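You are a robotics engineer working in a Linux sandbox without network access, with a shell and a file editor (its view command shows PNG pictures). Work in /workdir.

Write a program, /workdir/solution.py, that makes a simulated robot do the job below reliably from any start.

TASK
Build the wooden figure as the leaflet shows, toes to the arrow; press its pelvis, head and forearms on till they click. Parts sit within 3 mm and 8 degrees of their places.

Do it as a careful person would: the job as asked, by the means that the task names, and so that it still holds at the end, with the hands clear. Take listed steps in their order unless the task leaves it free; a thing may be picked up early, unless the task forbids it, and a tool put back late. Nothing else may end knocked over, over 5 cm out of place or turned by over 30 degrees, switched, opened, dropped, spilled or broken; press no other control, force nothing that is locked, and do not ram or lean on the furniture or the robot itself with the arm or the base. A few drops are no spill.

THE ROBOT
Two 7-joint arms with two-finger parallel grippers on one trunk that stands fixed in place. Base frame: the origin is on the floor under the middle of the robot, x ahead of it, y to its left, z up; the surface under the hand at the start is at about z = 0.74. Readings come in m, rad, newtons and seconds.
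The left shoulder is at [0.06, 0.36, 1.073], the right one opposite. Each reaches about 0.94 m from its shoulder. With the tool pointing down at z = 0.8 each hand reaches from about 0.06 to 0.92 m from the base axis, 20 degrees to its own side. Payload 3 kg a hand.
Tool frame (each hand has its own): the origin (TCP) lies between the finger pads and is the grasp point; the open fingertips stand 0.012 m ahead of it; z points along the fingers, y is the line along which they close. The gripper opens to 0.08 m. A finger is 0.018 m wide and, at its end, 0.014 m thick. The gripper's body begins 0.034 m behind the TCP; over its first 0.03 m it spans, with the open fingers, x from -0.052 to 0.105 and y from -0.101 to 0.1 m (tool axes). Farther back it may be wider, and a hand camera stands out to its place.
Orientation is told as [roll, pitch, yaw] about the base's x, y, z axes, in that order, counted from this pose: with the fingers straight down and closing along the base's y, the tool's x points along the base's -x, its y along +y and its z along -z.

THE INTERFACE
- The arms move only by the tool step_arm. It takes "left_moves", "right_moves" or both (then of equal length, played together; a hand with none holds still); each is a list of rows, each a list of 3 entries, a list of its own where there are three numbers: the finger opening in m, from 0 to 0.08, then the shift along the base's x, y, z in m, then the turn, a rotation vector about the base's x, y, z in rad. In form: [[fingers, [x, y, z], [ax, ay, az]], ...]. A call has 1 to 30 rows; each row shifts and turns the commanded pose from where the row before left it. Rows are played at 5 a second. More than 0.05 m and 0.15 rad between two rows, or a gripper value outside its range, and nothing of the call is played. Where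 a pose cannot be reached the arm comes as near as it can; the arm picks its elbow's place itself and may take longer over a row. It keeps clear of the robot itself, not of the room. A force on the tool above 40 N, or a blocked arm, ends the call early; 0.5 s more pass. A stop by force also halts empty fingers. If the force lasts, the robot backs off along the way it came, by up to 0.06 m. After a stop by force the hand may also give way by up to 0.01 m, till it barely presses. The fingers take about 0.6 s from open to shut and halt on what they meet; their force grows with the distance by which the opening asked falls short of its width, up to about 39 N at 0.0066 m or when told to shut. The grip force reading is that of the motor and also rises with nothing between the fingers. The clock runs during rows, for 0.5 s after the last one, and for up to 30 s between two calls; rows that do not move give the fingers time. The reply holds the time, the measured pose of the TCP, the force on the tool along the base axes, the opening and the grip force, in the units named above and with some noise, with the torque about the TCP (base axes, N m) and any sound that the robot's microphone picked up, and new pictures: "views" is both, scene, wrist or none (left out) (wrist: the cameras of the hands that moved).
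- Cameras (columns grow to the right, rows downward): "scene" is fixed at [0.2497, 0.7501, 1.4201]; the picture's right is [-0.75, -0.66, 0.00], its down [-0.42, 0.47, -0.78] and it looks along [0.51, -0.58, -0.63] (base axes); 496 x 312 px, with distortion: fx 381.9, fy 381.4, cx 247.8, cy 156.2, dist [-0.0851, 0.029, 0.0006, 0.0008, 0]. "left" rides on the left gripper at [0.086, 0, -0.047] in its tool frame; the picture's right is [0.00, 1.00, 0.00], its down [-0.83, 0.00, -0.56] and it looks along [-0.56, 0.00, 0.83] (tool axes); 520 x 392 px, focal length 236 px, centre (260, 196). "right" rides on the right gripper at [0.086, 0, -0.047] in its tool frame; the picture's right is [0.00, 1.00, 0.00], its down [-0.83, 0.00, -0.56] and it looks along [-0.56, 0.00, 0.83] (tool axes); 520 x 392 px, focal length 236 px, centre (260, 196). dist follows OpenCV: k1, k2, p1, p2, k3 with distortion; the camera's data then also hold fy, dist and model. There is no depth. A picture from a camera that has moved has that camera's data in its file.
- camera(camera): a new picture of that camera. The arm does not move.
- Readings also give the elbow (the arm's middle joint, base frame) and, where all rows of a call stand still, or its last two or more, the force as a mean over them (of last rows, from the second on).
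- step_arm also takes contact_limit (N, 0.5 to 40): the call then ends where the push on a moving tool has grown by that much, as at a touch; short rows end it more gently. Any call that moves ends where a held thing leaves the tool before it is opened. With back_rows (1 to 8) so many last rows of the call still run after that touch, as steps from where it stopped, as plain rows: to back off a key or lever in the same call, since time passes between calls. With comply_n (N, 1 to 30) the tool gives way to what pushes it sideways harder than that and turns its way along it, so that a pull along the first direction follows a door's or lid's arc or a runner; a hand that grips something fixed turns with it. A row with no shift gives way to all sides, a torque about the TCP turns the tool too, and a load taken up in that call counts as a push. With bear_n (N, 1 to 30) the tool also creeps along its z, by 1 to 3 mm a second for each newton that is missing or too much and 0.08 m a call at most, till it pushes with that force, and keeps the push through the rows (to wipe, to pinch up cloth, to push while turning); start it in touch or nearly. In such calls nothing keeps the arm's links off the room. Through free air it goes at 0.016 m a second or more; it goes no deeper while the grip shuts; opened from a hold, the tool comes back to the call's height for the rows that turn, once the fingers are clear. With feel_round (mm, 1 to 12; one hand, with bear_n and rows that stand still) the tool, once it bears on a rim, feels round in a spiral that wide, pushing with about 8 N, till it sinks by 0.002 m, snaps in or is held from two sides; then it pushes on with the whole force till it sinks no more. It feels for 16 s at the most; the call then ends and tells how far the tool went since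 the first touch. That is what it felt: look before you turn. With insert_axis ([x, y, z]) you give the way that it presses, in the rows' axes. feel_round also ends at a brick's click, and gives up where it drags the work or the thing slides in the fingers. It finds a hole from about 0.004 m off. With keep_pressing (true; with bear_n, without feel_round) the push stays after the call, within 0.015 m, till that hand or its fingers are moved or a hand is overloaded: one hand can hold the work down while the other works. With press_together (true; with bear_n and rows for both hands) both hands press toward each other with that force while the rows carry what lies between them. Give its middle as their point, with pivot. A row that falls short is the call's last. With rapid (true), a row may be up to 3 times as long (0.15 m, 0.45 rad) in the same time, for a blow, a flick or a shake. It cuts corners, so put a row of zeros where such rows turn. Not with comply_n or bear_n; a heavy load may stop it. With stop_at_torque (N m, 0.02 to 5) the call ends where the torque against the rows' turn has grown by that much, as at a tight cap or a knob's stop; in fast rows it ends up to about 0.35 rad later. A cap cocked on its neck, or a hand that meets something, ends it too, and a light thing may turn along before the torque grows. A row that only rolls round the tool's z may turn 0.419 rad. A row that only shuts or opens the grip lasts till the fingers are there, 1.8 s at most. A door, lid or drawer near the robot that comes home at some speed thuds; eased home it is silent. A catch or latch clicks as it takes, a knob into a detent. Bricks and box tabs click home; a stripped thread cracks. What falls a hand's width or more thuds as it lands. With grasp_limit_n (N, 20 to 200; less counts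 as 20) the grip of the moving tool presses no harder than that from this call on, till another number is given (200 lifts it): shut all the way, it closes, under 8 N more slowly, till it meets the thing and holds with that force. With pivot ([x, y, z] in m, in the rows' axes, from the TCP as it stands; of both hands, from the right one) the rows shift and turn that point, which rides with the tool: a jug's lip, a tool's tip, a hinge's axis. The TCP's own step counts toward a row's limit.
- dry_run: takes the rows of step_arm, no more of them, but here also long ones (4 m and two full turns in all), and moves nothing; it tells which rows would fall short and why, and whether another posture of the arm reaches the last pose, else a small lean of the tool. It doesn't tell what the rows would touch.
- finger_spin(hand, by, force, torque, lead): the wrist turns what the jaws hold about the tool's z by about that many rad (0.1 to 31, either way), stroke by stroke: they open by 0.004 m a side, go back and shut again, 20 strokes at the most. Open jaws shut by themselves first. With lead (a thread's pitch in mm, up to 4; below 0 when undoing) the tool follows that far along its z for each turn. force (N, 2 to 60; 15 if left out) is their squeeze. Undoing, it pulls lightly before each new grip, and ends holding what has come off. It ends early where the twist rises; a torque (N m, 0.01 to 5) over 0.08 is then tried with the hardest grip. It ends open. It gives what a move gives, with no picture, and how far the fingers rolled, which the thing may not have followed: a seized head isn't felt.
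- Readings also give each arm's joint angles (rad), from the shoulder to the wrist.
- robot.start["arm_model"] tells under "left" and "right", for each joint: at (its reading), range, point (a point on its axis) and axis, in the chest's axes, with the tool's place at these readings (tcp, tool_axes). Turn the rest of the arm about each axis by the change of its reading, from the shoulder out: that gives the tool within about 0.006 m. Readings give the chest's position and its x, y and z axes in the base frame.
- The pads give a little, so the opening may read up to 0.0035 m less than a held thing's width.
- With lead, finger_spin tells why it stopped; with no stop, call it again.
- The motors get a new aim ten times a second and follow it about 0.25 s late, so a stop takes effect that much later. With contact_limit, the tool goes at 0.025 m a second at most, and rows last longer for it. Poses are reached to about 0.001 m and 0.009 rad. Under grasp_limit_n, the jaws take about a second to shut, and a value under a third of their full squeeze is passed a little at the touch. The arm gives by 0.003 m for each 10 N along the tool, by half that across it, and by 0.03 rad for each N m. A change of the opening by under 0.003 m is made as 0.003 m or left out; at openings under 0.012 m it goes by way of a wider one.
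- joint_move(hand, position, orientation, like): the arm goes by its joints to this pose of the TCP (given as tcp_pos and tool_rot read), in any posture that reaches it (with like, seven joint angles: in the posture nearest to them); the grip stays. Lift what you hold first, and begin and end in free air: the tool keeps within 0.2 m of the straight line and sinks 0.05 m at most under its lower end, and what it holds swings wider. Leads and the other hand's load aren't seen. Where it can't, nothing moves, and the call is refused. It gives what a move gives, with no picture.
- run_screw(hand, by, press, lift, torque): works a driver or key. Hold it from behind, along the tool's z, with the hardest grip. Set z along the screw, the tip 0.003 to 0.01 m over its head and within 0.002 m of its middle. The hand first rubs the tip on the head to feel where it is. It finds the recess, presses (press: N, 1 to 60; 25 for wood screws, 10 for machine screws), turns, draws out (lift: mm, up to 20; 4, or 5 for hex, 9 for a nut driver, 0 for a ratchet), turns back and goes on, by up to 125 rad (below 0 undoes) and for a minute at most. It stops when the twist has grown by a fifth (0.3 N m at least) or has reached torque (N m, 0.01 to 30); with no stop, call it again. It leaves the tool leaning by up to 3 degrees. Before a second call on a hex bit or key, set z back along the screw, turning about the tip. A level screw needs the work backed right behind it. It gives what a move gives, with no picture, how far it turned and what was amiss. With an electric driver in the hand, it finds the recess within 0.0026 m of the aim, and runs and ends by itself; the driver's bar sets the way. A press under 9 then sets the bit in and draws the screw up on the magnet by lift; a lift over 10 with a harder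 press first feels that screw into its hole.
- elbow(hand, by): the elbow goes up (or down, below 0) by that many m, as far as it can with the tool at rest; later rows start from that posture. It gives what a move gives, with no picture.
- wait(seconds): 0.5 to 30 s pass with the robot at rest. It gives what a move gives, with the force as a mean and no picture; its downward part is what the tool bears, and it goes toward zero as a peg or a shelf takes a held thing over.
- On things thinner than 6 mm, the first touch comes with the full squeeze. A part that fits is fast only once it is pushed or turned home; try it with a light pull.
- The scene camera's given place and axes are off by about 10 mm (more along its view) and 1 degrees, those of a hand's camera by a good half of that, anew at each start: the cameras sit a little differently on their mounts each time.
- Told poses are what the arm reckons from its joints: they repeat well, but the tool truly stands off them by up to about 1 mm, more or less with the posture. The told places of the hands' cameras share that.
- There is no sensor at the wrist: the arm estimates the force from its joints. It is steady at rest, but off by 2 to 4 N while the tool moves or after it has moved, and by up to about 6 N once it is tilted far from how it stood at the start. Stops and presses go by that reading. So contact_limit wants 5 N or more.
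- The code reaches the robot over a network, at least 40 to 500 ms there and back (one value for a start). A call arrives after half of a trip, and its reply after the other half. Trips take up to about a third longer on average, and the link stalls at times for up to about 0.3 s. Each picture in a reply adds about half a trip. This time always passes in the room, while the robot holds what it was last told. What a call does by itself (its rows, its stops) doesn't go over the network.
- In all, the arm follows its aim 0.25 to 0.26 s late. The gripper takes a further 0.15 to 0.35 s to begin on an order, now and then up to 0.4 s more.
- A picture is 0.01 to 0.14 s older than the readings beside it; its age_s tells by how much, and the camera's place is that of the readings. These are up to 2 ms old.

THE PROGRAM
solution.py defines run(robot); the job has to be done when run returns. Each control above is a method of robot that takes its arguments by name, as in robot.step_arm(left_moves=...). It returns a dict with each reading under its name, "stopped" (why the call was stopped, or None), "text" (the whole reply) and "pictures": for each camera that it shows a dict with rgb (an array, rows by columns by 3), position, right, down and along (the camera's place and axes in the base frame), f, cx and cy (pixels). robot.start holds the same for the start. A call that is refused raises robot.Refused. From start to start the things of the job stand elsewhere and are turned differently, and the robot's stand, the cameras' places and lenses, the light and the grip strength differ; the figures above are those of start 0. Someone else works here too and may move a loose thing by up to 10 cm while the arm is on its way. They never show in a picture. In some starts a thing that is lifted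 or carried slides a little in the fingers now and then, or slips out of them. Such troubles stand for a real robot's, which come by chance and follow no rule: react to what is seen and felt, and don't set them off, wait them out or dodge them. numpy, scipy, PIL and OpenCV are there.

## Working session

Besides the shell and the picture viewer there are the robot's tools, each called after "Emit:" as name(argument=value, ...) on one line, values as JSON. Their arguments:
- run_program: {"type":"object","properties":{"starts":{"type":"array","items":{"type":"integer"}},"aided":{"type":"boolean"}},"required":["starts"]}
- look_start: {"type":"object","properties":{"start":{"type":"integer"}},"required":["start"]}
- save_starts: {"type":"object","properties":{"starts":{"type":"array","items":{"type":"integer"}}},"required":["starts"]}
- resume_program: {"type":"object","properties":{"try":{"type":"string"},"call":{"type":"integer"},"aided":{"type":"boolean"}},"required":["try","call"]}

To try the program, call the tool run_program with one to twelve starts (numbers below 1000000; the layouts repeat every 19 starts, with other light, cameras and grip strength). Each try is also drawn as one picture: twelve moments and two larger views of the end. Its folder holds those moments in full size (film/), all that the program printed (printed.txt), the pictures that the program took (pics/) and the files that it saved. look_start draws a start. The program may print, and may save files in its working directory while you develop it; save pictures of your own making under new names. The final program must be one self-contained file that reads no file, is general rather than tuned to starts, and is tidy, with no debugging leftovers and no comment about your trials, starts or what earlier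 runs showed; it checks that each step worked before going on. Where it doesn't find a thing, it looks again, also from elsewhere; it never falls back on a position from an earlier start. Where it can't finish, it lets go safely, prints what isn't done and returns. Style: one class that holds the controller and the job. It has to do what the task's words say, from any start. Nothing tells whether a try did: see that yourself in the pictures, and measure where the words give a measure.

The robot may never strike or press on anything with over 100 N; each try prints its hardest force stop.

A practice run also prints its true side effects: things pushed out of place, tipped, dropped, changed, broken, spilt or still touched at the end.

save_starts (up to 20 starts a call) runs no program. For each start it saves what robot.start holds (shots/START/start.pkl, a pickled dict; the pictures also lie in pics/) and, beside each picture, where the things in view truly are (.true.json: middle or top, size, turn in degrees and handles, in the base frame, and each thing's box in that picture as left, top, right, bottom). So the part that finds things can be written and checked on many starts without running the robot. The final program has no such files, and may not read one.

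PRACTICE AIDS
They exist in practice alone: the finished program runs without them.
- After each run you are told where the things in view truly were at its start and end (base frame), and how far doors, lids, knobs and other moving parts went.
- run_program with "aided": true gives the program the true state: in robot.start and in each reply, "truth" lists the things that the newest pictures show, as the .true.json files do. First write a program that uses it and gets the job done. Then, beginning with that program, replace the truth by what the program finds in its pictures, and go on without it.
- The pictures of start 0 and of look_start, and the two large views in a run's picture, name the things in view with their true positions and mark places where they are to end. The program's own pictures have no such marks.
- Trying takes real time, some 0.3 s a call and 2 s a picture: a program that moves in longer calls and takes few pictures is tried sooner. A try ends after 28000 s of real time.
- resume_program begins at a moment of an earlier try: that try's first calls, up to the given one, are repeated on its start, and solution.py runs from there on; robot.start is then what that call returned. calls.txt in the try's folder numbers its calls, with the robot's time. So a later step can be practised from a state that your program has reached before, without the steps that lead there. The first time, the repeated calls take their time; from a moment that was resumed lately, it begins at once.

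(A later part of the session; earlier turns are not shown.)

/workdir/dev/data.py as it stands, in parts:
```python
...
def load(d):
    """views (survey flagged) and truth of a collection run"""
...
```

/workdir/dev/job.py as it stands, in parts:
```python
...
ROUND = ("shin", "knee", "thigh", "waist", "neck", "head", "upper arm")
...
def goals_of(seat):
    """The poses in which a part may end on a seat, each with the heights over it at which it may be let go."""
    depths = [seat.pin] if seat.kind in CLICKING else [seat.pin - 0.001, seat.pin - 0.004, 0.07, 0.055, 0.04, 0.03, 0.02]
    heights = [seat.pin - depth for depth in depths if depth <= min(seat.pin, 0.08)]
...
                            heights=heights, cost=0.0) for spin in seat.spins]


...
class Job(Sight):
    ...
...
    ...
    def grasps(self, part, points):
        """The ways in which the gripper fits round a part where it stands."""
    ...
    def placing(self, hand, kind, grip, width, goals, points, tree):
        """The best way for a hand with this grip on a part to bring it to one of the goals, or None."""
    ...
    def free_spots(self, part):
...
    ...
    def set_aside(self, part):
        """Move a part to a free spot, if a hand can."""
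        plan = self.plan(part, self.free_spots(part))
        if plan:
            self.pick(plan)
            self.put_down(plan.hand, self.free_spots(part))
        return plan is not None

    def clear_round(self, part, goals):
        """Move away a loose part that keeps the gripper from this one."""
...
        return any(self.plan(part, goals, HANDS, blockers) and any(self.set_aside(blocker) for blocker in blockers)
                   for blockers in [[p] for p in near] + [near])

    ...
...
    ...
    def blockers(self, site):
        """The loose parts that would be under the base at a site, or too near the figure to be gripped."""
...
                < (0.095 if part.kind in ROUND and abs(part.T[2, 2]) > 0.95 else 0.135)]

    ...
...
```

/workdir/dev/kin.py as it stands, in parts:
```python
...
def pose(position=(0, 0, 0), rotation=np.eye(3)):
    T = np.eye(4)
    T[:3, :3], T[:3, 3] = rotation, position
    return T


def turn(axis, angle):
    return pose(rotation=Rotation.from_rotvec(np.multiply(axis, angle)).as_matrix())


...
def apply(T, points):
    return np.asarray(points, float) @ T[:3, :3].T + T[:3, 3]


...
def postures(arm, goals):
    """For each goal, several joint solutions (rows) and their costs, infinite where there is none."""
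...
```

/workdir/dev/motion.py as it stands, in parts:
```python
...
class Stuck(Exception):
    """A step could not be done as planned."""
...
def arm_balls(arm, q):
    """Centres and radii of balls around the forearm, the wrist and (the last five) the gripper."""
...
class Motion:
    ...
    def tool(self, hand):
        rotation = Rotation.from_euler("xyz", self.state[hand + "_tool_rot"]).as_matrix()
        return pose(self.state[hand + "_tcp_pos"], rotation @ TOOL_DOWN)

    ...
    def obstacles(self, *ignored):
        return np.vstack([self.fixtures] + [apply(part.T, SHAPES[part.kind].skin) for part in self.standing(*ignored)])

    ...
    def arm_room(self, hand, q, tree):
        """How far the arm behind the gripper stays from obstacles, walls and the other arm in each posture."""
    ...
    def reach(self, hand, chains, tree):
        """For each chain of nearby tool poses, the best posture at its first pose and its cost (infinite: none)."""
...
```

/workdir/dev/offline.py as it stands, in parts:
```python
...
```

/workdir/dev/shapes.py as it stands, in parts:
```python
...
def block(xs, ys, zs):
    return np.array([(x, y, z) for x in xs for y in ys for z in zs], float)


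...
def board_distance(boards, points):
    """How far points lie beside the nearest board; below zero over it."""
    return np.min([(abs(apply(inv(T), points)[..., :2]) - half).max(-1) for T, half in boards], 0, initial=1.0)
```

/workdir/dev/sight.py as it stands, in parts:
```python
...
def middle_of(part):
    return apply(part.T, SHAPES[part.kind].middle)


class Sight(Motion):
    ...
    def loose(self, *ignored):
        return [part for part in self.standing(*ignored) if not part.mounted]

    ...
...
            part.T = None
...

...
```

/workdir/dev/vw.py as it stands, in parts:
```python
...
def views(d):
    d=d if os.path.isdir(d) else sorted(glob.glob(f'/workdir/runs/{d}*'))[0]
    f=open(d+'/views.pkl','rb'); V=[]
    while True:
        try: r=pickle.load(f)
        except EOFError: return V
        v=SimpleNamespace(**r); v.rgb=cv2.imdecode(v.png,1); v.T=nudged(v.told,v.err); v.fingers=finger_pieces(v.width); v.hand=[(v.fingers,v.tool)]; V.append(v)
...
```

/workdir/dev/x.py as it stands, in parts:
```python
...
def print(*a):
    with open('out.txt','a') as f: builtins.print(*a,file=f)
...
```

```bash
            cost, hand, toward, T, posture = min(choices, key=lambda choice: choice[0], default=[np.inf] * 5)
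            if not np.isfinite(cost):
                raise Stuck("there is no place to look from")
            self.travel(hand, T, posture)
            views.append(self.look(hand))
            choices = [choice for choice in choices if choice[1] == hand and choice[2] @ toward < 0.88]
        return views

    def move_figure(self, change):
        for part in self.parts:
            if part.mounted:
                part.T = change @ part.T

    def lose(self, part, why):
        """Give up what was believed about a part's place."""
        self.in_doubt = True
        if not part.mounted:
            part.T = None
        raise Stuck(f"the {part.kind} {why}")

    def recognise(self, part, views):
        """Measure a loose part in close views; it may turn out to be of another kind, or to be gone."""
        others, kind = self.bodies(part), part.kind
        rivals = [p for p in self.parts if not p.mounted and p not in self.held.values()
                  and 0.55 < SHAPES[p.kind].volume / SHAPES[kind].volume < 1.8]
        found = identify(views, apply(part.T, SHAPES[kind].skin), {p.kind for p in rivals}, self.level, others, [(kind, part.T)])
        best = max(found, key=lambda k: found[k][0] * (1.03 if k == kind else 1), default=None)
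        if best is not None:
            T, share, _ = fit(best, found[best][1], views, others, *leeway(found[best][1]), search=0.002)
        if best is None or share < 0.55:
            self.lose(part, "is not where it was")
        part.T = T
        if best != kind:
            next(p for p in rivals if p.kind == best).kind, part.kind = kind, best
            raise Stuck(f"what looked like the {kind} is the {best}")

    def measure_mounted(self, part, views, tip=None):
        """Measure the base or a mounted part in close views, most of all round a pin's tip (a point of the part)."""
        others = self.bodies(part, *self.held.values())
        turn_slack = [0.002, 0.002, 0.05] if part is self.base else [0.01, 0.01, 0.06]
        T, share, count = fit(part.kind, part.T, views, others, [0.003, 0.003, 0.001], turn_slack, search=0.006)
        if share < 0.5 or count < 20:
            self.lose(part, "of the figure is not where it was")
        if tip is not None:
            T = fit(part.kind, T, views, others, 0.0005, 1e-4, search=0.0015, near=tip)[0]
        spin = turn(Z, gap(part.T, T)[1][2] * (part is self.base))
        self.move_figure(pose(apply(T, SHAPES[part.kind].middle) * [1, 1, 0]) @ spin @ pose(-middle_of(part) * [1, 1, 0]))
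        part.T = T

    def sits(self, part, views):
        """Whether views show a mounted part where it should be."""
        axes = part.T[:3, :3]
        T, share, count = fit(part.kind, part.T, views, self.bodies(part), [0.0015, 0.0015, 0.002], [0.015, 0.015, 0.3], axes, 0.004)
        return share > 0.6 and count > 12 and np.linalg.norm(gap(part.T, T)[0]) < 0.004
E
python3 - <<'E'
def sub(f,a,b,n=1):
    s=open(f).read(); assert s.count(a)==n,(f,a,s.count(a)); open(f,'w').write(s.replace(a,b))
sub('/workdir/dev/motion.py','''    def park(self, hand):
        if abs(self.joints(hand) - self.parking[hand]).max() > 0.1:
''','''    def parked(self, hand):
        return abs(self.joints(hand) - self.parking[hand]).max() < 0.1

    def park(self, hand):
        if not self.parked(hand):
''')
E
cat > dev/job.py <<'E'
from sight import *

HOVER = 0.025
LIFT = 0.045
ROUND = ("shin", "knee", "thigh", "waist", "neck", "head", "upper arm")
CLICKING = ("pelvis", "head", "forearm")
# Where each part is gripped: the point and the width in mm, the line of closing (None: any across the part), a cost.
GRIPS = {
    "base": [((0, 0, 166), 32, X, 0)],
    "foot": [((0, 0, 8), 18, X, 0), ((0, -12.5, 5), 45, Y, 2), ((0, 0, 7.5), 15, Z, 2)],
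    "shin": [((0, 0, 42), 20, None, 0), ((0, 0, 30), 19, None, 1), ((0, 0, 29), 58, Z, 3)],
    "knee": [((0, 0, 7), 18, None, 0), ((0, 0, 7), 14, Z, 3)],
    "thigh": [((0, 0, 44), 24, None, 0), ((0, 0, 32), 23, None, 1), ((0, 0, 29), 58, Z, 3)],
    "pelvis": [((0, 0, 15), 52, X, 0), ((0, 0, 15), 29, Y, 1), ((14, 0, 16), 32, Z, 3), ((-14, 0, 16), 32, Z, 3)],
    "waist": [((0, 0, 8.5), 26, None, 0), ((0, 0, 8.5), 17, Z, 3)],
    "chest": [((0, 0, 41), 32, Y, 0), ((0, 0, 30), 32, Y, 1), ((0, 0, 16), 49, X, 1), ((0, 0, 25), 50, Z, 3)],
    "neck": [((0, 0, 6), 17, None, 0), ((0, 0, 6), 12, Z, 3)],
    "head": [((0, 0, 22), 29, None, 0), ((0, 0, 20.5), 41, Z, 3)],
    "upper arm": [((0, 0, 31), 17, None, 0), ((0, 0, 20), 18, None, 0.2), ((0, 0, 30.5), 61, Z, 3)],
    "forearm": [((0, 0, 55), 8.5, Y, 0), ((0, 0, 28), 12.5, None, 1.5)],
}


def figure_seats():
    """The parts' places in the leaflet's order: each on a pin of its carrier, with its pose there and the pin's length."""
    seats = {"base": SimpleNamespace(name="base", kind="base", part=None)}

    def add(kind, hand, carrier, at, pin):
        name, side = f"{hand} {kind}".strip(), -HANDS.get(hand, 0)
        spins = np.radians(np.arange(0, 360, 30) if kind in ROUND else side * np.array([35, 50, 65]) if kind == "foot" else [0, 180])
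        seats[name] = SimpleNamespace(name=name, kind=kind, hand=hand, side=side, carrier=seats[carrier], pin=pin / 1000,
                                      at=pose(at[:3, 3] / 1000, at[:3, :3]), spins=spins, part=None, fast=kind not in CLICKING)

    for (kind, z), hand in itertools.product((("foot", 22), ("shin", 37), ("knee", 95), ("thigh", 109)), HANDS):
        add(kind, hand, "base", pose([-14 * HANDS[hand], 0, z]), 184 - z)
    add("pelvis", "", "base", pose([0, 0, 167]), 17)
    for kind, z in (("waist", 32), ("chest", 49), ("neck", 99), ("head", 111)):
        add(kind, "", "pelvis", pose([0, 0, z]), 127 - z)
    for hand in HANDS:
        add("upper arm", hand, "chest", shoulder(-HANDS[hand]) @ pose([0, 0, 9]), 18.5)
    for hand in HANDS:
        add("forearm", hand, hand + " upper arm", pose([0, 0, 50.8]), 10.2)
    return seats


def home_of(seat):
    return seat.carrier.part.T @ seat.at


def goals_of(seat):
    """The poses in which a part may end on a seat, each with the heights over it at which it may be let go."""
    depths = [seat.pin] if seat.kind in CLICKING else [seat.pin - 0.001, seat.pin - 0.004, 0.07, 0.055, 0.04, 0.03, 0.02]
    heights = [seat.pin - depth for depth in depths if depth <= min(seat.pin, 0.08)]
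    return [SimpleNamespace(T=home_of(seat) @ turn(Z, spin), axis=home_of(seat)[:3, 2], spin=spin, hover=seat.pin + HOVER,
                            heights=heights, cost=0.0) for spin in seat.spins]


def table_goal(T, cost):
    return SimpleNamespace(T=T, axis=Z, hover=0.035, heights=[0.0], cost=cost)


class Job(Sight):
    def __init__(self, robot):
        super().__init__(robot)
        self.seats = figure_seats()
        self.seats["base"].part = self.base
        self.site = None

    # ---- planning ----

    def viewpoints(self, T, opening, points, load=None):
        """Two tool poses behind T, some way apart, from which to look at what lies before it; or None."""
        poses = [T @ pose([0, aside, -0.06]) for aside in (0, 0.04, -0.04, 0.06, -0.06)]
        free = self.gripper_room(poses, opening, points) > 0.005
        if load:
            tree, skin = load
            free &= [tree.query(apply(T, skin), distance_upper_bound=0.02)[0].min() > 0.008 for T in poses]
        return next(([poses[a], poses[b]] for a, b in ((1, 2), (3, 0), (4, 0)) if free[[0, a, b]].all()), None)

    def grasps(self, part, points):
        """The ways in which the gripper fits round a part where it stands."""
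        points, grasps = np.vstack([points, apply(part.T, SHAPES[part.kind].skin)]), []
        for point, width, line, cost in GRIPS[part.kind]:
            point, width = apply(part.T, np.array(point) / 1000), width / 1000
            if line is not None:
                lines = [part.T[:3, :3] @ line * side for side in (1, -1)]
            elif abs(part.T[2, 2]) > 0.95:
                lines = [unit(np.cross(part.T[:3, 2], turn(Z, k * np.pi / 6)[:3, 0])) for k in range(12)]
            else:
                lines = [unit(np.cross(part.T[:3, 2], Z)) * side for side in (1, -1)]
            tilts = [0, 18, -18, 35, -35, 50, -50] + [70, -70, 90, -90] * (part.mounted and part is not self.base)
            for line, tilt in itertools.product([line for line in lines if abs(line[2]) < 0.45], np.radians(tilts)):
                T = frame(point, line[2] * line - Z, np.cross(Z, line)) @ turn(Y, tilt)
                for spare in (0.016, 0.008):
                    tips = apply(T, np.vstack([block(*box.T) for box in gripper_boxes(width + spare)[:4]]))
                    back = max((self.level(tips) + 0.0012 - tips[:, 2]).max(), 0) / max(-T[2, 2], 0.1)
                    tool = backed(T, back)
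                    room = -1 if back > 0.0098 else self.gripper_room([backed(tool, by) for by in (0, 0.02, 0.045)], width + spare, points).min()
                    if room > 0.002:
                        lean = np.arccos(np.clip(-tool[:3, 2] @ part.T[:3, 2], -1, 1)) if part.mounted else abs(tilt)
                        grasps.append(SimpleNamespace(tool=tool, grip=inv(tool) @ part.T, width=width, opening=width + spare,
                                                      cost=cost + lean + 30 * back + 60 * (0.016 - spare) + 100 * max(0.006 - room, 0)))
                        break
        return grasps

    def placing(self, hand, kind, grip, width, goals, points, tree):
        """The best way for a hand with this grip on a part to bring it to one of the goals, or None."""
        ways, chains, load = [], [], (tree, apply(grip, SHAPES[kind].skin[::5]))
        for goal in goals:
            final = goal.T @ inv(grip)
            hover = shifted(final, goal.hover * goal.axis)
            if final[2, 2] > 0.45 or self.gripper_room([hover], width + 0.008, points)[0] < 0.006:
                continue
            for height in goal.heights:
                end = shifted(final, height * goal.axis)
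                room = self.gripper_room([end, shifted(end, 0.012 * goal.axis), backed(end, 0.03), backed(end, 0.06)], width + 0.008, points).min()
                if room > 0.002:
                    viewpoints = self.viewpoints(hover, width, points, load)
                    if viewpoints:
                        ways.append(SimpleNamespace(goal=goal, height=height, hover=hover, viewpoints=viewpoints,
                                                    cost=goal.cost + 5 * (height - goal.heights[0]) + 100 * max(0.007 - room, 0)))
                        chains.append(viewpoints + [hover, end, backed(end, 0.06)])
                    break
        if ways:
            for way, posture, cost in zip(ways, *self.reach(hand, chains, tree)):
                way.posture, way.cost = posture, way.cost + cost
        return min((way for way in ways if np.isfinite(way.cost)), key=lambda way: way.cost, default=None)

    def plan(self, part, goals, hands=HANDS, ignored=()):
        """The best hand and grasp to bring a part to one of the goals (with none: to press it where it is), or None."""
        points = self.obstacles(part, *ignored)
        tree, best, grasps = cKDTree(points), None, []
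        around = self.obstacles(*ignored)
        for grasp in self.grasps(part, points):
            grasp.viewpoints = self.viewpoints(grasp.tool, OPEN, around)
            grasp.after = shifted(grasp.tool, -0.008 * part.T[:3, 2] if goals is None else LIFT * Z)
            if grasp.viewpoints and self.gripper_room([grasp.after], grasp.width, points)[0] > 0.001:
                grasps.append(grasp)
        for hand in hands if grasps else ():
            starts, costs = self.reach(hand, [grasp.viewpoints + [grasp.tool, grasp.after] for grasp in grasps], tree)
            costs, ways = costs + [grasp.cost for grasp in grasps] - HANDS[hand] * part.T[1, 3], {}
            for k in np.argsort(costs):
                if costs[k] + 0.2 >= (best.cost if best else np.inf):
                    break
                grasp = grasps[k]
                key = tuple(np.round(grasp.grip[:3, 2 * (part.kind in ROUND):] * 300).ravel())
                if key not in ways:
                    ways[key] = SimpleNamespace(cost=0.0) if goals is None else self.placing(
                        hand, part.kind, grasp.grip, grasp.width, goals, points, tree)
                if ways[key] and costs[k] + ways[key].cost < (best.cost if best else np.inf):
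                    best = SimpleNamespace(part=part, hand=hand, grasp=grasp, posture=starts[k], cost=costs[k] + ways[key].cost)
        return best

    def free_spots(self, part):
        """Goals for putting a part down where the table is clear and both hands can reach; as it is held, if need be."""
        places = block(np.arange(max(self.front + 0.05, 0.4), 0.8, 0.02), np.arange(-0.4, 0.4, 0.02), [TABLE])
        room = np.minimum(cKDTree(self.obstacles(part)[:, :2]).query(places[:, :2])[0], board_distance(self.boards, places) + 0.02)
        cost = abs(places[:, 1]) + 0.7 * abs(places[:, 0] - 0.55) + 6 * np.maximum(0.085 - room, 0)
        cost[(room < 0.045) | (np.linalg.norm(places - self.site, axis=1) < 0.14)] = np.inf
        rests = {"pelvis": [(Y, 0), (-Y, 0)], "foot": [(Z, 0), (X, 2), (-X, 2)], "chest": [(Z, 0), (Y, 2), (-Y, 2)]}
        goals = []
        while np.isfinite(cost.min()) and len(goals) < 48:
            place, price = places[cost.argmin()], 5 * cost.min()
            poses = [(resting(part.kind, upward, k * np.pi / 4, place), extra)
                     for upward, extra in rests.get(part.kind, [(Z, 0), (Y, 2), (-Y, 2)]) for k in range(8)]
            if part in self.held.values():
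                depth = max(apply(part.grip, SHAPES[part.kind].skin)[:, 2].max(), 0.014)
                poses += [(frame(place + depth * Z, -Z, turn(Z, k * np.pi / 2)[:3, 0]) @ part.grip, 6) for k in range(4)]
            goals += [table_goal(T, price + extra) for T, extra in poses]
            cost[np.linalg.norm(places - place, axis=1) < 0.09] = np.inf
        return goals

    # ---- handling ----

    def views_from(self, hand, way):
        """Two pictures, from the viewpoints of a grasp or a placing."""
        self.travel(hand, way.viewpoints[0], way.posture)
        return [self.look(hand), self.look(hand, way.viewpoints[1])]

    def grip(self, plan):
        """Look at the part closely and grip it as planned."""
        hand, part, grasp = plan.hand, plan.part, plan.grasp
        self.opening[hand], grasp.posture = OPEN, plan.posture
        views = self.views_from(hand, grasp)
        if part.mounted:
            self.measure_mounted(part, views)
        else:
            self.recognise(part, views)
        near = [g for g in self.grasps(part, self.obstacles(part)) if g.width == grasp.width
                and np.linalg.norm(gap(g.tool, grasp.tool)[1]) < 0.25 and np.linalg.norm(gap(g.tool, grasp.tool)[0]) < 0.025]
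        if not near:
            raise Stuck(f"the {part.kind} lies otherwise than it seemed")
        grasp = min(near, key=lambda g: np.linalg.norm(g.grip[:3, 3] - grasp.grip[:3, 3]))
        self.opening[hand], self.way_out[hand] = grasp.opening, backed(grasp.tool, 0.06)
        self.slide(hand, backed(grasp.tool, 0.06), backed(grasp.tool, 0.04))
        if self.slide(hand, grasp.tool, step=0.005, contact_limit=7)["stopped"]:
            raise Stuck(f"the fingers met something on their way to the {part.kind}")
        self.fingers(hand, 0.0, 1)
        if not -0.005 < self.width(hand) - grasp.width < 0.003:
            self.fingers(hand, grasp.opening)
            raise Stuck(f"the fingers didn't close on the {part.kind}")
        part.grip = shifted(grasp.grip, (inv(self.tool(hand)) @ grasp.tool)[:3, 3] * [1, 0, 1])
        part.width, self.held[hand] = grasp.width, part

    def pick(self, plan):
        self.grip(plan)
        self.way_out[plan.hand] = shifted(self.tool(plan.hand), LIFT * Z)
        self.look(plan.hand, self.way_out[plan.hand], step=0.008, settling=True)
        self.way_out[plan.hand] = None

    def way_to(self, hand, goals):
        part, points = self.held[hand], self.obstacles()
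        way = self.placing(hand, part.kind, part.grip, part.width, goals, points, cKDTree(points))
        if way is None:
            raise Stuck(f"the {part.kind} can't be brought to its place in this grip")
        return way

    def let_go(self, hand):
        """Open the fingers and draw back; gives a picture from there."""
        part, self.held[hand] = self.held[hand], None
        self.way_out[hand] = backed(self.tool(hand), 0.06)
        self.fingers(hand, part.width + 0.008, 4)
        view = self.look(hand, self.way_out[hand], step=0.01)
        self.way_out[hand] = None
        return view

    def put_down(self, hand, goals):
        part, way = self.held[hand], self.way_to(hand, goals)
        self.travel(hand, way.viewpoints[0], way.posture)
        self.look(hand, way.hover)
        self.way_out[hand], rest = way.hover, way.goal.T @ inv(part.grip)
        if self.slide(hand, shifted(rest, 0.005 * Z), step=0.005, contact_limit=8)["stopped"]:
            self.in_doubt = True
            raise Stuck(f"something is in the way under the {part.kind}")
        self.slide(hand, shifted(rest, -0.0005 * Z), step=0.0012, contact_limit=6)
        self.look(hand)
        if part.mounted:
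            self.move_figure(way.goal.T @ inv(part.T))
        part.T = way.goal.T
        view = self.let_go(hand)
        part.T, share, _ = fit(part.kind, part.T, [view], self.bodies(part), *leeway(part.T))
        if share < 0.5:
            self.lose(part, "didn't stay where it was put")

    def set_aside(self, part):
        """Move a part to a free spot, if a hand can."""
        plan = self.plan(part, self.free_spots(part))
        if plan:
            self.pick(plan)
            self.put_down(plan.hand, self.free_spots(part))
        return plan is not None

    def clear_round(self, part, goals):
        """Move away a loose part that keeps the gripper from this one."""
        near = sorted(self.loose(part), key=lambda p: np.linalg.norm(middle_of(p) - middle_of(part)))[:4]
        return any(self.plan(part, goals, HANDS, blockers) and any(self.set_aside(blocker) for blocker in blockers)
                   for blockers in [[p] for p in near] + [near])

    def fetch(self, seat):
        """Take a part into a hand in such a way that it can go on the seat; gives the hand."""
        for _ in range(4):
            parts = [part for part in self.loose() if part.kind == seat.kind]
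            plans = [plan for plan in (self.plan(part, goals_of(seat)) for part in parts) if plan]
            if plans:
                plan = min(plans, key=lambda plan: plan.cost)
                self.pick(plan)
                return plan.hand
            if not any(self.set_aside(part) or self.clear_round(part, self.free_spots(part)) for part in parts):
                break
        self.in_doubt = True
        raise Stuck(f"no {seat.kind} can be taken")

    def empty_hands(self):
        """Draw the hands out of tight places and put down what they hold."""
        for hand, part in self.held.items():
            if part:
                self.fingers(hand, 0.0, 1)
                gone = not self.holds(hand)
                if gone or part.mounted and part is not self.base:
                    self.held[hand] = None
                    self.fingers(hand, part.width + 0.008, 4)
                if gone:
                    part.T, self.in_doubt = part.T if part.mounted else None, True
            if self.way_out[hand] is not None:
                self.slide(hand, self.way_out[hand], step=0.005, contact_limit=20)
                self.way_out[hand] = None
        for hand, part in self.held.items():
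            if part:
                self.put_down(hand, [table_goal(part.T, 0.0)] if part is self.base else self.free_spots(part))

    def persist(self, step, *arguments, tries=8):
        """Do a step; after each mishap empty the hands, find what has gone astray, and try again."""
        for attempt in range(tries):
            try:
                self.empty_hands()
                if self.in_doubt:
                    self.search()
                return step(*arguments)
            except Stuck:
                if attempt == tries - 1:
                    raise

    # ---- the figure ----

    def blockers(self, site):
        """The loose parts that would be under the base at a site, or too near the figure to be gripped."""
        return [part for part in self.loose() if np.linalg.norm((middle_of(part) - site)[:2])
                < (0.095 if part.kind in ROUND and abs(part.T[2, 2]) > 0.95 else 0.135)]

    def set_base(self):
        """Stand the base where both hands can work on it, with its arrow toward the robot."""
        if self.base.T is None:
            self.lose(self.base, "can't be found")
        places = block(np.arange(self.front + 0.08, 0.76, 0.01), np.arange(-0.15, 0.15, 0.01), [TABLE])
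        places = places[board_distance(self.boards, places) > 0.073]
        self.site = min(places, key=lambda p: 2 * abs(p[0] - 0.6) + 3 * abs(p[1]) + 0.06 * len(self.blockers(p)), default=self.base.T[:3, 3])
        for part in self.blockers(self.site):
            if not (self.set_aside(part) or self.clear_round(part, self.free_spots(part)) and self.set_aside(part)):
                raise Stuck(f"the {part.kind} can't be moved out of the way")
        goals = [table_goal(pose(self.site) @ turn(Z, -np.pi / 2), 0.0)]
        plan = self.plan(self.base, goals) or self.clear_round(self.base, goals) and self.plan(self.base, goals)
        if not plan:
            raise Stuck("the base can't be moved")
        self.pick(plan)
        self.put_down(plan.hand, goals)

    def tool_over(self, hand, seat, height, aside=(0, 0)):
        """The tool pose that holds its part so high over the seat."""
        return home_of(seat) @ pose([*aside, height]) @ turn(Z, seat.spin) @ inv(self.held[hand].grip)

    def over_seat(self, hand, seat):
        """Where the held part's hole is, seen from its seat."""
        return (inv(home_of(seat)) @ self.tool(hand) @ self.held[hand].grip)[:3, 3]

    def thread(self, hand, seat):
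        """Slip the held part over the tip of its pin and on as far as the hand may go, feeling for the hole if need be."""
        way, carrier, tip = self.way_to(hand, goals_of(seat)), seat.carrier.part, apply(seat.at, seat.pin * Z)
        seat.spin, views = way.goal.spin, self.views_from(hand, way)
        deepest = max(way.height, 0.004) if seat.kind in CLICKING else way.height
        self.measure_mounted(carrier, views)
        for aside in 0.0012 * np.array([(0, 0), (0, 0), (1, 0), (-1, 0), (0, 1), (0, -1)]):
            self.way_out[hand] = self.tool_over(hand, seat, way.goal.hover)
            self.measure_mounted(carrier, views + [self.look(hand, self.tool_over(hand, seat, seat.pin + 0.014))], tip)
            self.slide(hand, self.tool_over(hand, seat, seat.pin + 0.003, aside), step=0.005)
            stopped = self.slide(hand, self.tool_over(hand, seat, seat.pin - 0.006, aside), step=0.0012, contact_limit=6)["stopped"]
            if not stopped and deepest < seat.pin - 0.007:
                self.slide(hand, self.tool_over(hand, seat, deepest), step=0.005, contact_limit=8)
            self.look(hand)
            *off, height = self.over_seat(hand, seat)
            if np.hypot(*off) < 0.003 and height < seat.pin - 0.0045:
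                return
            self.slide(hand, self.tool_over(hand, seat, seat.pin + 0.014), step=0.005)
            views = [self.look(hand, T) for T in way.viewpoints]
        raise Stuck(f"the {seat.kind} doesn't go on its pin")

    def press(self, seats):
        """Press what the hands hold onto its seats, all at once and harder each time, till the clicks are heard."""
        clicks, starts = 0, {hand: self.tool(hand) for hand in seats}
        for force in (14, 24, 34):
            moves = {hand + "_moves": [[0.0, list(-0.0007 * home_of(seat)[:3, 2]), [0, 0, 0]]] * 24 for hand, seat in seats.items()}
            clicks += self.call("step_arm", **moves, contact_limit=force)["text"].count("click")
            if clicks >= sum(not seat.fast for seat in seats.values()):
                for seat in seats.values():
                    seat.fast = True
                return

    def mount(self, seat):
        """Put a part on its seat, and see that it sits there."""
        if seat.part is None:
            hand = self.fetch(seat)
            part = self.held[hand]
            self.thread(hand, seat)
            if seat.kind in ("pelvis", "head"):
                self.press({hand: seat})
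            seat.part, part.mounted, part.T = part, True, home_of(seat) @ turn(Z, seat.spin * (seat.kind == "foot"))
            if self.sits(part, [self.let_go(hand)]):
                return
        part = seat.part
        if not self.sits(part, self.views_of(middle_of(part), 2, 0.5)):
            seat.part, part.mounted, seat.fast = None, False, seat.kind not in CLICKING
            self.lose(part, "doesn't sit on its pin")

    def fasten(self, *seats):
        """Grip parts that sit loosely and press them home; the two forearms at once, so that the figure doesn't tip."""
        if all(seat.fast for seat in seats):
            return
        hands = {}
        for seat in seats:
            plan = self.plan(seat.part, None, [seat.hand] if seat.hand else HANDS)
            if not plan:
                raise Stuck(f"the {seat.name} can't be reached")
            self.grip(plan)
            hands[plan.hand] = seat
        self.press(hands)
        for hand in hands:
            self.fingers(hand, self.held[hand].width + 0.008, 4)
        for hand in hands:
            self.let_go(hand)
        if not all(seat.fast for seat in seats):
            raise Stuck(f"the {seats[0].kind} doesn't click")

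    def foot_angle(self, seat):
        """Look at a foot on its rod and tell by how much its toes are turned outward."""
        foot, middle = seat.part, apply(home_of(seat), [0, -0.01, 0.008])
        views = self.views_of(middle, 2, 0.9)
        self.measure_mounted(self.base, views)
        home, others = home_of(seat), self.bodies(foot)
        gain = judge(views, middle, 0.055, 0.0015, others)
        T = max((home @ turn(Z, angle) for angle in np.arange(0, 2 * np.pi, 0.12)), key=lambda T: gain("foot", T))
        foot.T, share, _ = fit("foot", T, views, others, 0.0007, [0.003, 0.003, 0.1], search=0.003)
        return (seat.side * gap(home, foot.T)[1][2] + 1.2) % (2 * np.pi) - 1.2

    def nudge(self, seat, start, end):
        """Turn a foot on its rod with a fingertip against its side or, where there is no room, on its instep."""
        points, side, way = self.obstacles(seat.part), seat.side, np.sign(start - end)
        tree, choices = cKDTree(points), []
        for on_top, opening, tilt, flip in itertools.product((False, True), (0.03, 0.06), (0.3, 0.5), (1, -1)):
            reach = opening / 2 + 0.007
            place = [side * reach, -0.022, 0.0101] if on_top else [side * way * (reach + 0.017), -0.028, 0.0025 + 0.009 * np.sin(tilt)]
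            touch = backed(frame(place, [0, np.sin(tilt), -np.cos(tilt)], flip * Y), 0.012)
            angles = np.linspace(start, end - 0.35 * way, 4) if on_top else np.linspace(start + 0.2 * way, end, 4)
            arc = [home_of(seat) @ turn(Z, side * angle) @ touch for angle in angles]
            chain = [backed(arc[0], 0.05), *arc, backed(arc[-1], 0.05)]
            room = self.gripper_room(chain, opening, points).min()
            for hand in HANDS if room > 0.002 else ():
                (posture,), (cost,) = self.reach(hand, [chain], tree)
                choices.append((cost + 9 * on_top + 0.5 * self.parked(hand) - 50 * room, hand, posture, chain, opening, on_top))
        cost, hand, posture, chain, opening, on_top = min(choices, key=lambda choice: choice[0], default=[np.inf] * 6)
        if not np.isfinite(cost):
            raise Stuck(f"the {seat.name} can't be reached")
        self.travel(hand, chain[0], posture)
        self.fingers(hand, opening, 1)
        self.way_out[hand] = chain[0]
        if self.slide(hand, backed(chain[1], 0.004 * on_top), step=0.005, contact_limit=7)["stopped"]:
            raise Stuck(f"a finger met something on its way to the {seat.name}")
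        self.way_out[hand] = chain[-1]
        self.slide(hand, *[backed(T, -0.0012 * on_top) for T in chain[1:-1]], step=0.004)
        self.slide(hand, shifted(chain[-2], 0.002 * side * way * home_of(seat)[:3, 0] * (not on_top)), chain[-1], step=0.008)
        self.way_out[hand] = None

    def square(self, seat):
        """Turn a foot till its toes point the arrow's way."""
        aim, angle = 0.02, self.foot_angle(seat)
        for _ in range(6):
            if abs(angle) < 0.06:
                return
            end = max(aim, angle - 1.2) if angle > 0 else 0.0
            self.nudge(seat, angle, end)
            before, angle = angle, self.foot_angle(seat)
            if end == aim and before > 0 and abs(angle) < 0.2:
                aim += 0.01 - angle
        raise Stuck(f"the {seat.name} doesn't turn to the arrow")

    def steps(self):
        """What is to be done, in order: (words, method, seats)."""
        feet, forearms = [[self.seats[f"{hand} {kind}"] for hand in HANDS] for kind in ("foot", "forearm")]
        squaring = [(f"turn the {seat.name} to the arrow", self.square, [seat]) for seat in feet]
        steps = [("stand the base in reach", self.set_base, [])]
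        for seat in list(self.seats.values())[1:]:
            steps += squaring * (seat.kind == "pelvis") + [(f"put the {seat.name} on", self.mount, [seat])]
            steps += [step for step in squaring if step[2][0] is seat]
            if seat.kind in ("pelvis", "head"):
                steps.append((f"press the {seat.name} home", self.fasten, [seat]))
        return steps + [("press the forearms home", self.fasten, forearms)]

    def build(self, first=0):
        if not first:
            self.explore()
            self.in_doubt = any(part.T is None for part in self.parts)
        for self.step, (words, method, seats) in list(enumerate(self.steps()))[first:]:
            self.persist(method, *seats)
        for hand in HANDS:
            self.park(hand)
E
cat > dev/offline.py <<'E'
"""kinematic dry run of the whole job on stored scenes: offline.py 'layouts' [jitter seed]"""
import sys,pickle,time,os,glob,traceback
import job,sight
from job import *
np.set_printoptions(precision=2,suppress=True,linewidth=200)
def make_scenes():
    import data; from collect import unpack
    for d in data.RUNS:
        n=int(d.split('start')[1])%19; f=f'/workdir/scenes/{n}.pkl'
        if os.path.exists(f): continue
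        old=not os.path.exists(d+'/data.pkl'); st=pickle.load(open(d+('/log.pkl' if old else '/data.pkl'),'rb'))[0]
        st={k:v for k,v in st.items() if k not in('pictures','truth')}
        V=[v for v in data.load(d)[0] if v.survey]; data.seg(V,'/workdir/dev/net.pkl'); j=Job(SimpleNamespace(start=st)); j.map_table(V)
        print(n,[p.kind for p in j.parts if p.T is None],[p.kind for p in j.standing() if p.T[2,2]<0.95],np.round([j.front,j.back,j.end],2),flush=True)
        pickle.dump({'start':st,'T':[p.T for p in j.parts],**{k:getattr(j,k) for k in('boards','fixtures','front','back','end')}},open(f,'wb'))
class Off(Job):
    def __init__(s,sc,verbose):
        super().__init__(SimpleNamespace(start=sc['start'],Refused=KeyError)); s.n=0; s.out=[]; s.verbose=verbose; s.expect=0
        for k in('boards','fixtures','front','back','end'): setattr(s,k,sc[k])
        for p,T in zip(s.parts,sc['T']): p.T=T
    def say(s,*a):
        s.out.append(' '.join(map(str,a)))
        if s.verbose: print(*a,flush=True)
    def put(s,h,T,q):
        q,met=settle(s.arms[h],T[None],np.array(q)[None],10,margin=0.03,pull=0.0)
        if not met[0]: s.say('!unreach',h)
        s.state.update({h+'_tcp_pos':T[:3,3],h+'_tool_rot':euler(T[:3,:3]),h+'_joint angles':q[0]})
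    def call(s,c,**a):
        s.n+=1
        if c=='joint_move': s.put(a['hand'],pose(a['position'],Rotation.from_euler('xyz',a['orientation']).as_matrix()@TOOL_DOWN),a['like'])
        for h in HANDS:
            if h+'_moves' in a:
                T=s.tool(h); assert len(a[h+'_moves'])<=30
                for w,d,r in a[h+'_moves']:
                    assert np.linalg.norm(d)<=0.05 and np.linalg.norm(r)<=0.15
                    T=pose(T[:3,3]+d,Rotation.from_rotvec(r).as_matrix()@T[:3,:3])
                s.put(h,T,s.joints(h)); s.state[h+'_grip_width']=w or (s.held[h].width if s.held[h] else s.expect)
        return {'stopped':None,'text':'click click'}
    def look(s,h,*g,**k): return s.slide(h,*g) if g else s.fingers(h,s.opening[h],1)
    def recognise(s,*a): pass
    def measure_mounted(s,*a): pass
    def sits(s,*a): return True
    def explore(s): pass
    def search(s): s.in_doubt=False
    def press(s,seats):
        for t in seats.values(): t.fast=True
    def foot_angle(s,seat):
        s.views_of(apply(home_of(seat),[0,-0.01,0.008]),2,0.9); return seat.side*gap(home_of(seat),seat.part.T)[1][2]
    def nudge(s,seat,a,b): super().nudge(seat,a,b); seat.part.T=home_of(seat)@turn(Z,seat.side*b)
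    def grip(s,p):
        s.expect=p.grasp.width
        if s.verbose: print(f'{s.n} grip {p.part.kind} {p.hand} {p.part.T[:3,3]} w{s.expect} tilt{np.degrees(np.arccos(-p.grasp.tool[2,2].clip(-1,1))):.0f} cost{p.cost:.1f}',flush=True)
        super().grip(p)
    def set_aside(s,p):
        r=super().set_aside(p); s.say('aside' if r else 'NOASIDE',p.kind); return r
def main():
    job.fit=lambda k,T,*a,**kw:(T,1,100)
    for n in eval(sys.argv[1]):
        o=Off(pickle.load(open(f'/workdir/scenes/{n}.pkl','rb')),'-v' in sys.argv); t=time.time()
        Stuck.__init__=lambda self,*a:(Exception.__init__(self,*a),o.say('!!',*a))[0]
        o.persist=lambda step,*a:Job.persist(o,step,*a,tries=2)
        try: o.build(); r='ok'
        except Stuck: r='FAIL '+o.steps()[o.step][0]
        print(n,r,o.n,f'{time.time()-t:.0f}s site{o.site[:2]}','; '.join(o.out)[:400],flush=True)
if __name__=='__main__':
    os.makedirs('/workdir/scenes',exist_ok=True)
    make_scenes() if sys.argv[1]=='make' else main()
E
tail -1 /tmp/tr1.txt; python3 dev/offline.py make
```

```text
35500 0.1125 2144
0 [] ['pelvis', 'head'] [ 0.49  1.21 -0.52]
1 [] ['pelvis', 'head', 'thigh'] [ 0.49  1.22 -0.57]
2 [] ['pelvis', 'head'] [ 0.3   1.02 -0.52]
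4 [] ['pelvis', 'head'] [ 0.49  1.21 -0.62]
5 [] ['pelvis', 'head'] [ 0.49  1.21 -0.62]
8 [] ['pelvis', 'head', 'foot', 'upper arm'] [ 0.49  1.22 -0.62]
10 ['knee'] ['pelvis', 'head'] [ 0.49  1.21 -0.57]
13 [] ['pelvis', 'head'] [ 0.34  1.07 -0.67]
15 [] ['pelvis', 'head'] [ 0.49  1.22 -0.67]
16 [] ['pelvis', 'neck', 'head', 'knee'] [ 0.54  1.27 -0.62]
3 [] ['pelvis', 'head'] [ 0.3   1.02 -0.52]
6 ['neck'] ['pelvis', 'head', 'knee'] [ 0.49  1.22 -0.52]
7 [] ['pelvis', 'head', 'knee'] [ 0.49  1.21 -0.57]
9 [] ['pelvis', 'head'] [ 0.5   1.22 -0.53]
```

```bash
cd /workdir; export OPENBLAS_NUM_THREADS=1
timeout 550 python3 dev/offline.py '[0]' -v 2>&1 | tail -50
```

```text
0 grip pelvis right [ 0.51 -0.    0.76] w0.052 tilt0 cost1.5
aside pelvis
15 grip foot left [0.62 0.08 0.74] w0.018 tilt18 cost2.2
aside foot
30 grip base left [0.88 0.03 0.74] w0.032 tilt35 cost0.9
44 grip foot left [0.55 0.14 0.74] w0.018 tilt0 cost0.6
82 grip foot left [0.59 0.26 0.74] w0.018 tilt18 cost0.8
118 grip shin left [0.67 0.22 0.74] w0.02 tilt0 cost-0.1
137 grip shin left [0.71 0.11 0.74] w0.02 tilt0 cost-0.0
155 grip knee left [0.66 0.41 0.74] w0.018 tilt0 cost0.2
173 grip knee left [0.62 0.19 0.74] w0.018 tilt0 cost0.4
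192 grip thigh left [0.74 0.31 0.75] w0.024 tilt0 cost-0.0
210 grip thigh left [0.68 0.17 0.74] w0.024 tilt0 cost0.0
NOASIDE pelvis
!! no pelvis can be taken
NOASIDE pelvis
!! no pelvis can be taken
0 FAIL put the pelvis on 240 21s site[0.6 0. ] aside pelvis; aside foot; NOASIDE pelvis; !! no pelvis can be taken; NOASIDE pelvis; !! no pelvis can be taken
```

```bash
cd /workdir; export OPENBLAS_NUM_THREADS=1; cat > /tmp/d.py <<'E'
import sys; sys.path.insert(0,'/workdir/dev')
from offline import *
job.fit=lambda k,T,*a,**kw:(T,1,100)
o=Off(pickle.load(open('/workdir/scenes/0.pkl','rb')),False); o.persist=lambda step,*a:Job.persist(o,step,*a,tries=1)
try: o.build()
except Stuck: pass
p=o.parts[1]; print(p.T); pts=o.obstacles(p); tree=cKDTree(pts)
G=o.grasps(p,pts); print(len(G))
for g in G:
    vp=o.viewpoints(g.tool,OPEN,o.obstacles())
    print(g.width,g.tool[:3,2],g.tool[:3,0],bool(vp),[o.reach(h,[vp+[g.tool]],tree)[1] for h in HANDS] if vp else '',[bool(o.placing(h,'pelvis',g.grip,g.width,goals_of(o.seats['pelvis']),pts,tree)) for h in HANDS])
print([(q.kind,middle_of(q)[:2]) for q in o.loose()])
E
python3 /tmp/d.py
```

```text
[[-0.71  0.    0.71  0.73]
 [ 0.71  0.    0.71 -0.03]
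 [ 0.    1.    0.    0.75]
 [ 0.    0.    0.    1.  ]]
8
0.052 [ 0.  0. -1.] [-0.71 -0.71  0.  ] True [array([inf]), array([inf])] [True, True]
0.052 [ 0.22  0.22 -0.95] [-0.67 -0.67 -0.31] True [array([inf]), array([inf])] [False, False]
0.052 [ 0.  0. -1.] [0.71 0.71 0.  ] True [array([inf]), array([inf])] [True, True]
0.052 [ 0.22  0.22 -0.95] [0.67 0.67 0.31] True [array([inf]), array([inf])] [True, True]
0.032 [ 0.  0. -1.] [-0.71  0.71  0.  ] True [array([inf]), array([inf])] [False, False]
0.032 [ 0.  0. -1.] [ 0.71 -0.71  0.  ] True [array([inf]), array([inf])] [False, False]
0.032 [ 0.  0. -1.] [-0.71  0.71  0.  ] True [array([inf]), array([inf])] [False, False]
0.032 [ 0.  0. -1.] [ 0.71 -0.71  0.  ] True [array([inf]), array([inf])] [False, False]
[('pelvis', array([ 0.74, -0.02])), ('waist', array([0.82, 0.18])), ('chest', array([ 0.56, -0.15])), ('neck', array([ 0.53, -0.37])), ('head', array([ 0.64, -0.38])), ('upper arm', array([0.71, 0.07])), ('forearm', array([ 0.64, -0.29])), ('upper arm', array([ 0.75, -0.16])), ('forearm', array([ 0.65, -0.23]))]
```

```bash
cd /workdir; export OPENBLAS_NUM_THREADS=1; cat >> /tmp/d.py <<'E'
print('---')
for h in HANDS:
  for g in (G[0],G[2]):
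    q,c=postures(o.arms[h],g.tool[None]); print(h,c[0]); k=c[0].argmin(); print(q[0,k],o.arm_room(h,q[0,[k]],tree))
    ce,r,_=arm_balls(o.arms[h],q[0,[k]]); print(tree.query(ce[0])[0]-r); print(ce[0,:9].T)
E
python3 /tmp/d.py | sed -n '/---/,$p'
```

```text
---
left [ inf 0.31  inf 0.31  inf 0.31  inf 0.31]
[ 0.51  1.24 -0.01  0.89  0.01  1.01  1.29] [-0.01]
[ 0.18  0.09  0.01  0.3   0.29  0.05 -0.01  0.08  0.11  0.04  0.04 -0.    0.04  0.03]
[[ 0.44  0.52  0.6   0.37  0.32  0.69  0.64  0.74  0.74]
 [ 0.15  0.1   0.06  0.25  0.15  0.07 -0.03 -0.02 -0.02]
 [ 1.06  1.02  0.99  1.1   1.1   0.96  0.96  0.95  1.  ]]
left [0.31 0.32 0.31  inf 0.32 0.33 0.31 0.32]
[ 0.5   1.24  0.02  0.89 -0.02  1.01 -1.84] [-0.01]
[ 0.18  0.09  0.01  0.3   0.29  0.05 -0.01  0.08  0.11  0.04  0.04  0.04 -0.    0.05]
[[ 0.44  0.52  0.6   0.37  0.32  0.69  0.64  0.74  0.74]
 [ 0.15  0.1   0.06  0.26  0.15  0.07 -0.02 -0.02 -0.02]
 [ 1.06  1.02  0.99  1.1   1.1   0.96  0.96  0.95  1.  ]]
right [0.11 0.11 0.11 0.11  inf 0.11 0.11 0.11]
[ 0.46  1.14  0.    1.09 -0.    0.91 -0.32] [-0.01]
[ 0.2   0.11  0.03  0.31  0.32 -0.01  0.07  0.08  0.11  0.04  0.04 -0.    0.04  0.03]
[[ 0.44  0.52  0.6   0.32  0.37  0.64  0.69  0.74  0.74]
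 [-0.17 -0.13 -0.09 -0.16 -0.27 -0.01 -0.11 -0.02 -0.02]
 [ 1.08  1.04  1.    1.13  1.13  0.96  0.96  0.95  1.  ]]
right [0.78  inf 0.81  inf 0.76  inf 0.77  inf]
[ 0.31  1.16  0.25  1.09 -0.28  0.93 -3.35] [-0.01]
[ 0.21  0.12  0.04  0.31  0.31 -0.01  0.08  0.08  0.11  0.04  0.04  0.04 -0.    0.05]
[[ 0.45  0.53  0.61  0.34  0.38  0.64  0.7   0.74  0.74]
 [-0.19 -0.15 -0.1  -0.19 -0.3  -0.02 -0.11 -0.02 -0.02]
 [ 1.08  1.04  0.99  1.14  1.11  0.96  0.96  0.95  1.  ]]
```

```bash
cd /workdir; export OPENBLAS_NUM_THREADS=1; cat > /tmp/sub.py <<'E'
def sub(f,a,b,n=1):
    f='/workdir/dev/'+f; s=open(f).read(); assert s.count(a)==n,(f,a,s.count(a)); open(f,'w').write(s.replace(a,b))
def between(f,a,b,new):
    f='/workdir/dev/'+f; s=open(f).read(); i=s.index(a); j=s.index(b,i) if b else len(s); open(f,'w').write(s[:i]+new+s[j:])
E
cp /tmp/sub.py dev/sub.py; cd dev; python3 - <<'E'
from sub import *
between('job.py','    def blockers(self, site):','        goals = [table_goal(pose(self.site)','''    def crowds(self, part, site):
        """Whether a loose part would be under the base at a site, or too near the figure to be gripped."""
        slim = part.kind in ROUND and abs(part.T[2, 2]) > 0.95
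        return np.linalg.norm((middle_of(part) - site)[:2]) < (0.095 if slim else 0.125)

    def shut_off(self, part):
        """Whether the figure, once it has grown as far as this part, would keep both arms from it."""
        poses, seats = {"base": pose(self.site) @ turn(Z, -np.pi / 2)}, list(self.seats.values())
        seats = seats[:max(k for k, seat in enumerate(seats) if seat.kind == part.kind) + 1]
        for seat in seats[1:]:
            poses[seat.name] = poses[seat.carrier.name] @ seat.at
        points = np.vstack([self.fixtures] + [apply(poses[seat.name], SHAPES[seat.kind].skin) for seat in seats if seat.kind != part.kind])
        tree, chains = cKDTree(points), []
        for grasp in sorted(self.grasps(part, points), key=lambda grasp: grasp.cost)[:24]:
            viewpoints = self.viewpoints(grasp.tool, OPEN, points)
            chains += [viewpoints + [grasp.tool]] if viewpoints else []
        return not any(np.isfinite(self.reach(hand, chains, tree)[1]).sum() > 1 for hand in HANDS if chains)

    def set_base(self):
        """Stand the base where both hands can work on it, with its arrow toward the robot."""
        if self.base.T is None:
            self.lose(self.base, "can't be found")
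        if self.site is None:
            places = block(np.arange(self.front + 0.08, 0.76, 0.01), np.arange(-0.15, 0.15, 0.01), [TABLE])
            places = places[board_distance(self.boards, places) > 0.073]
            self.site = min(places, default=self.base.T[:3, 3], key=lambda place: 2 * abs(place[0] - 0.6) + 3 * abs(place[1]) + 0.06 * sum(
                self.crowds(part, place) or behind(middle_of(part), place, 0.07) for part in self.loose()))
        for part in sorted(self.loose(), key=lambda part: part.T[0, 3]):
            if self.crowds(part, self.site) or behind(middle_of(part), self.site, 0.25) and self.shut_off(part):
                if not (self.set_aside(part) or self.clear_round(part, self.free_spots(part)) and self.set_aside(part)):
                    raise Stuck(f"the {part.kind} can't be moved out of the way")
''')
sub('job.py','''def table_goal(''','''def behind(places, site, spread):
    """Whether places lie behind a site, as the robot sees it, and no farther than spread to its side."""
    return (places[..., 0] > site[0] - 0.05) & (abs(places[..., 1] - site[1]) < spread)


def table_goal(''')
sub('job.py',"(np.linalg.norm(places - self.site, axis=1) < 0.14)] = np.inf","(np.linalg.norm(places - self.site, axis=1) < 0.14) | behind(places, self.site, 0.17)] = np.inf")
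E
cd ..; tail -1 /tmp/tr1.txt; timeout 570 python3 dev/offline.py '[0,1,2,3,4,5,6]' 2>&1 | tail -50
```

```text
40000 0.1022 2445
0 ok 445 30s site[0.6 0. ] aside pelvis; aside foot; aside upper arm
1 FAIL stand the base in reach 30 9s site[0.6 0. ] aside upper arm; aside head; NOASIDE pelvis; !! the pelvis can't be moved out of the way; NOASIDE pelvis; !! the pelvis can't be moved out of the way
2 ok 405 22s site[0.64 0.  ] 
3 ok 448 26s site[0.6  0.01] aside pelvis; aside neck; NOASIDE foot; aside upper arm
4 FAIL stand the base in reach 45 10s site[ 0.6  -0.01] aside knee; aside thigh; aside shin; NOASIDE pelvis; !! the pelvis can't be moved out of the way; NOASIDE pelvis; !! the pelvis can't be moved out of the way
5 FAIL stand the base in reach 16 15s site[ 0.6  -0.01] aside foot; NOASIDE shin; !! the shin can't be moved out of the way; NOASIDE shin; !! the shin can't be moved out of the way
6 FAIL put the neck on 300 17s site[0.6 0. ] aside upper arm; aside head; !! no neck can be taken; !! no neck can be taken
```

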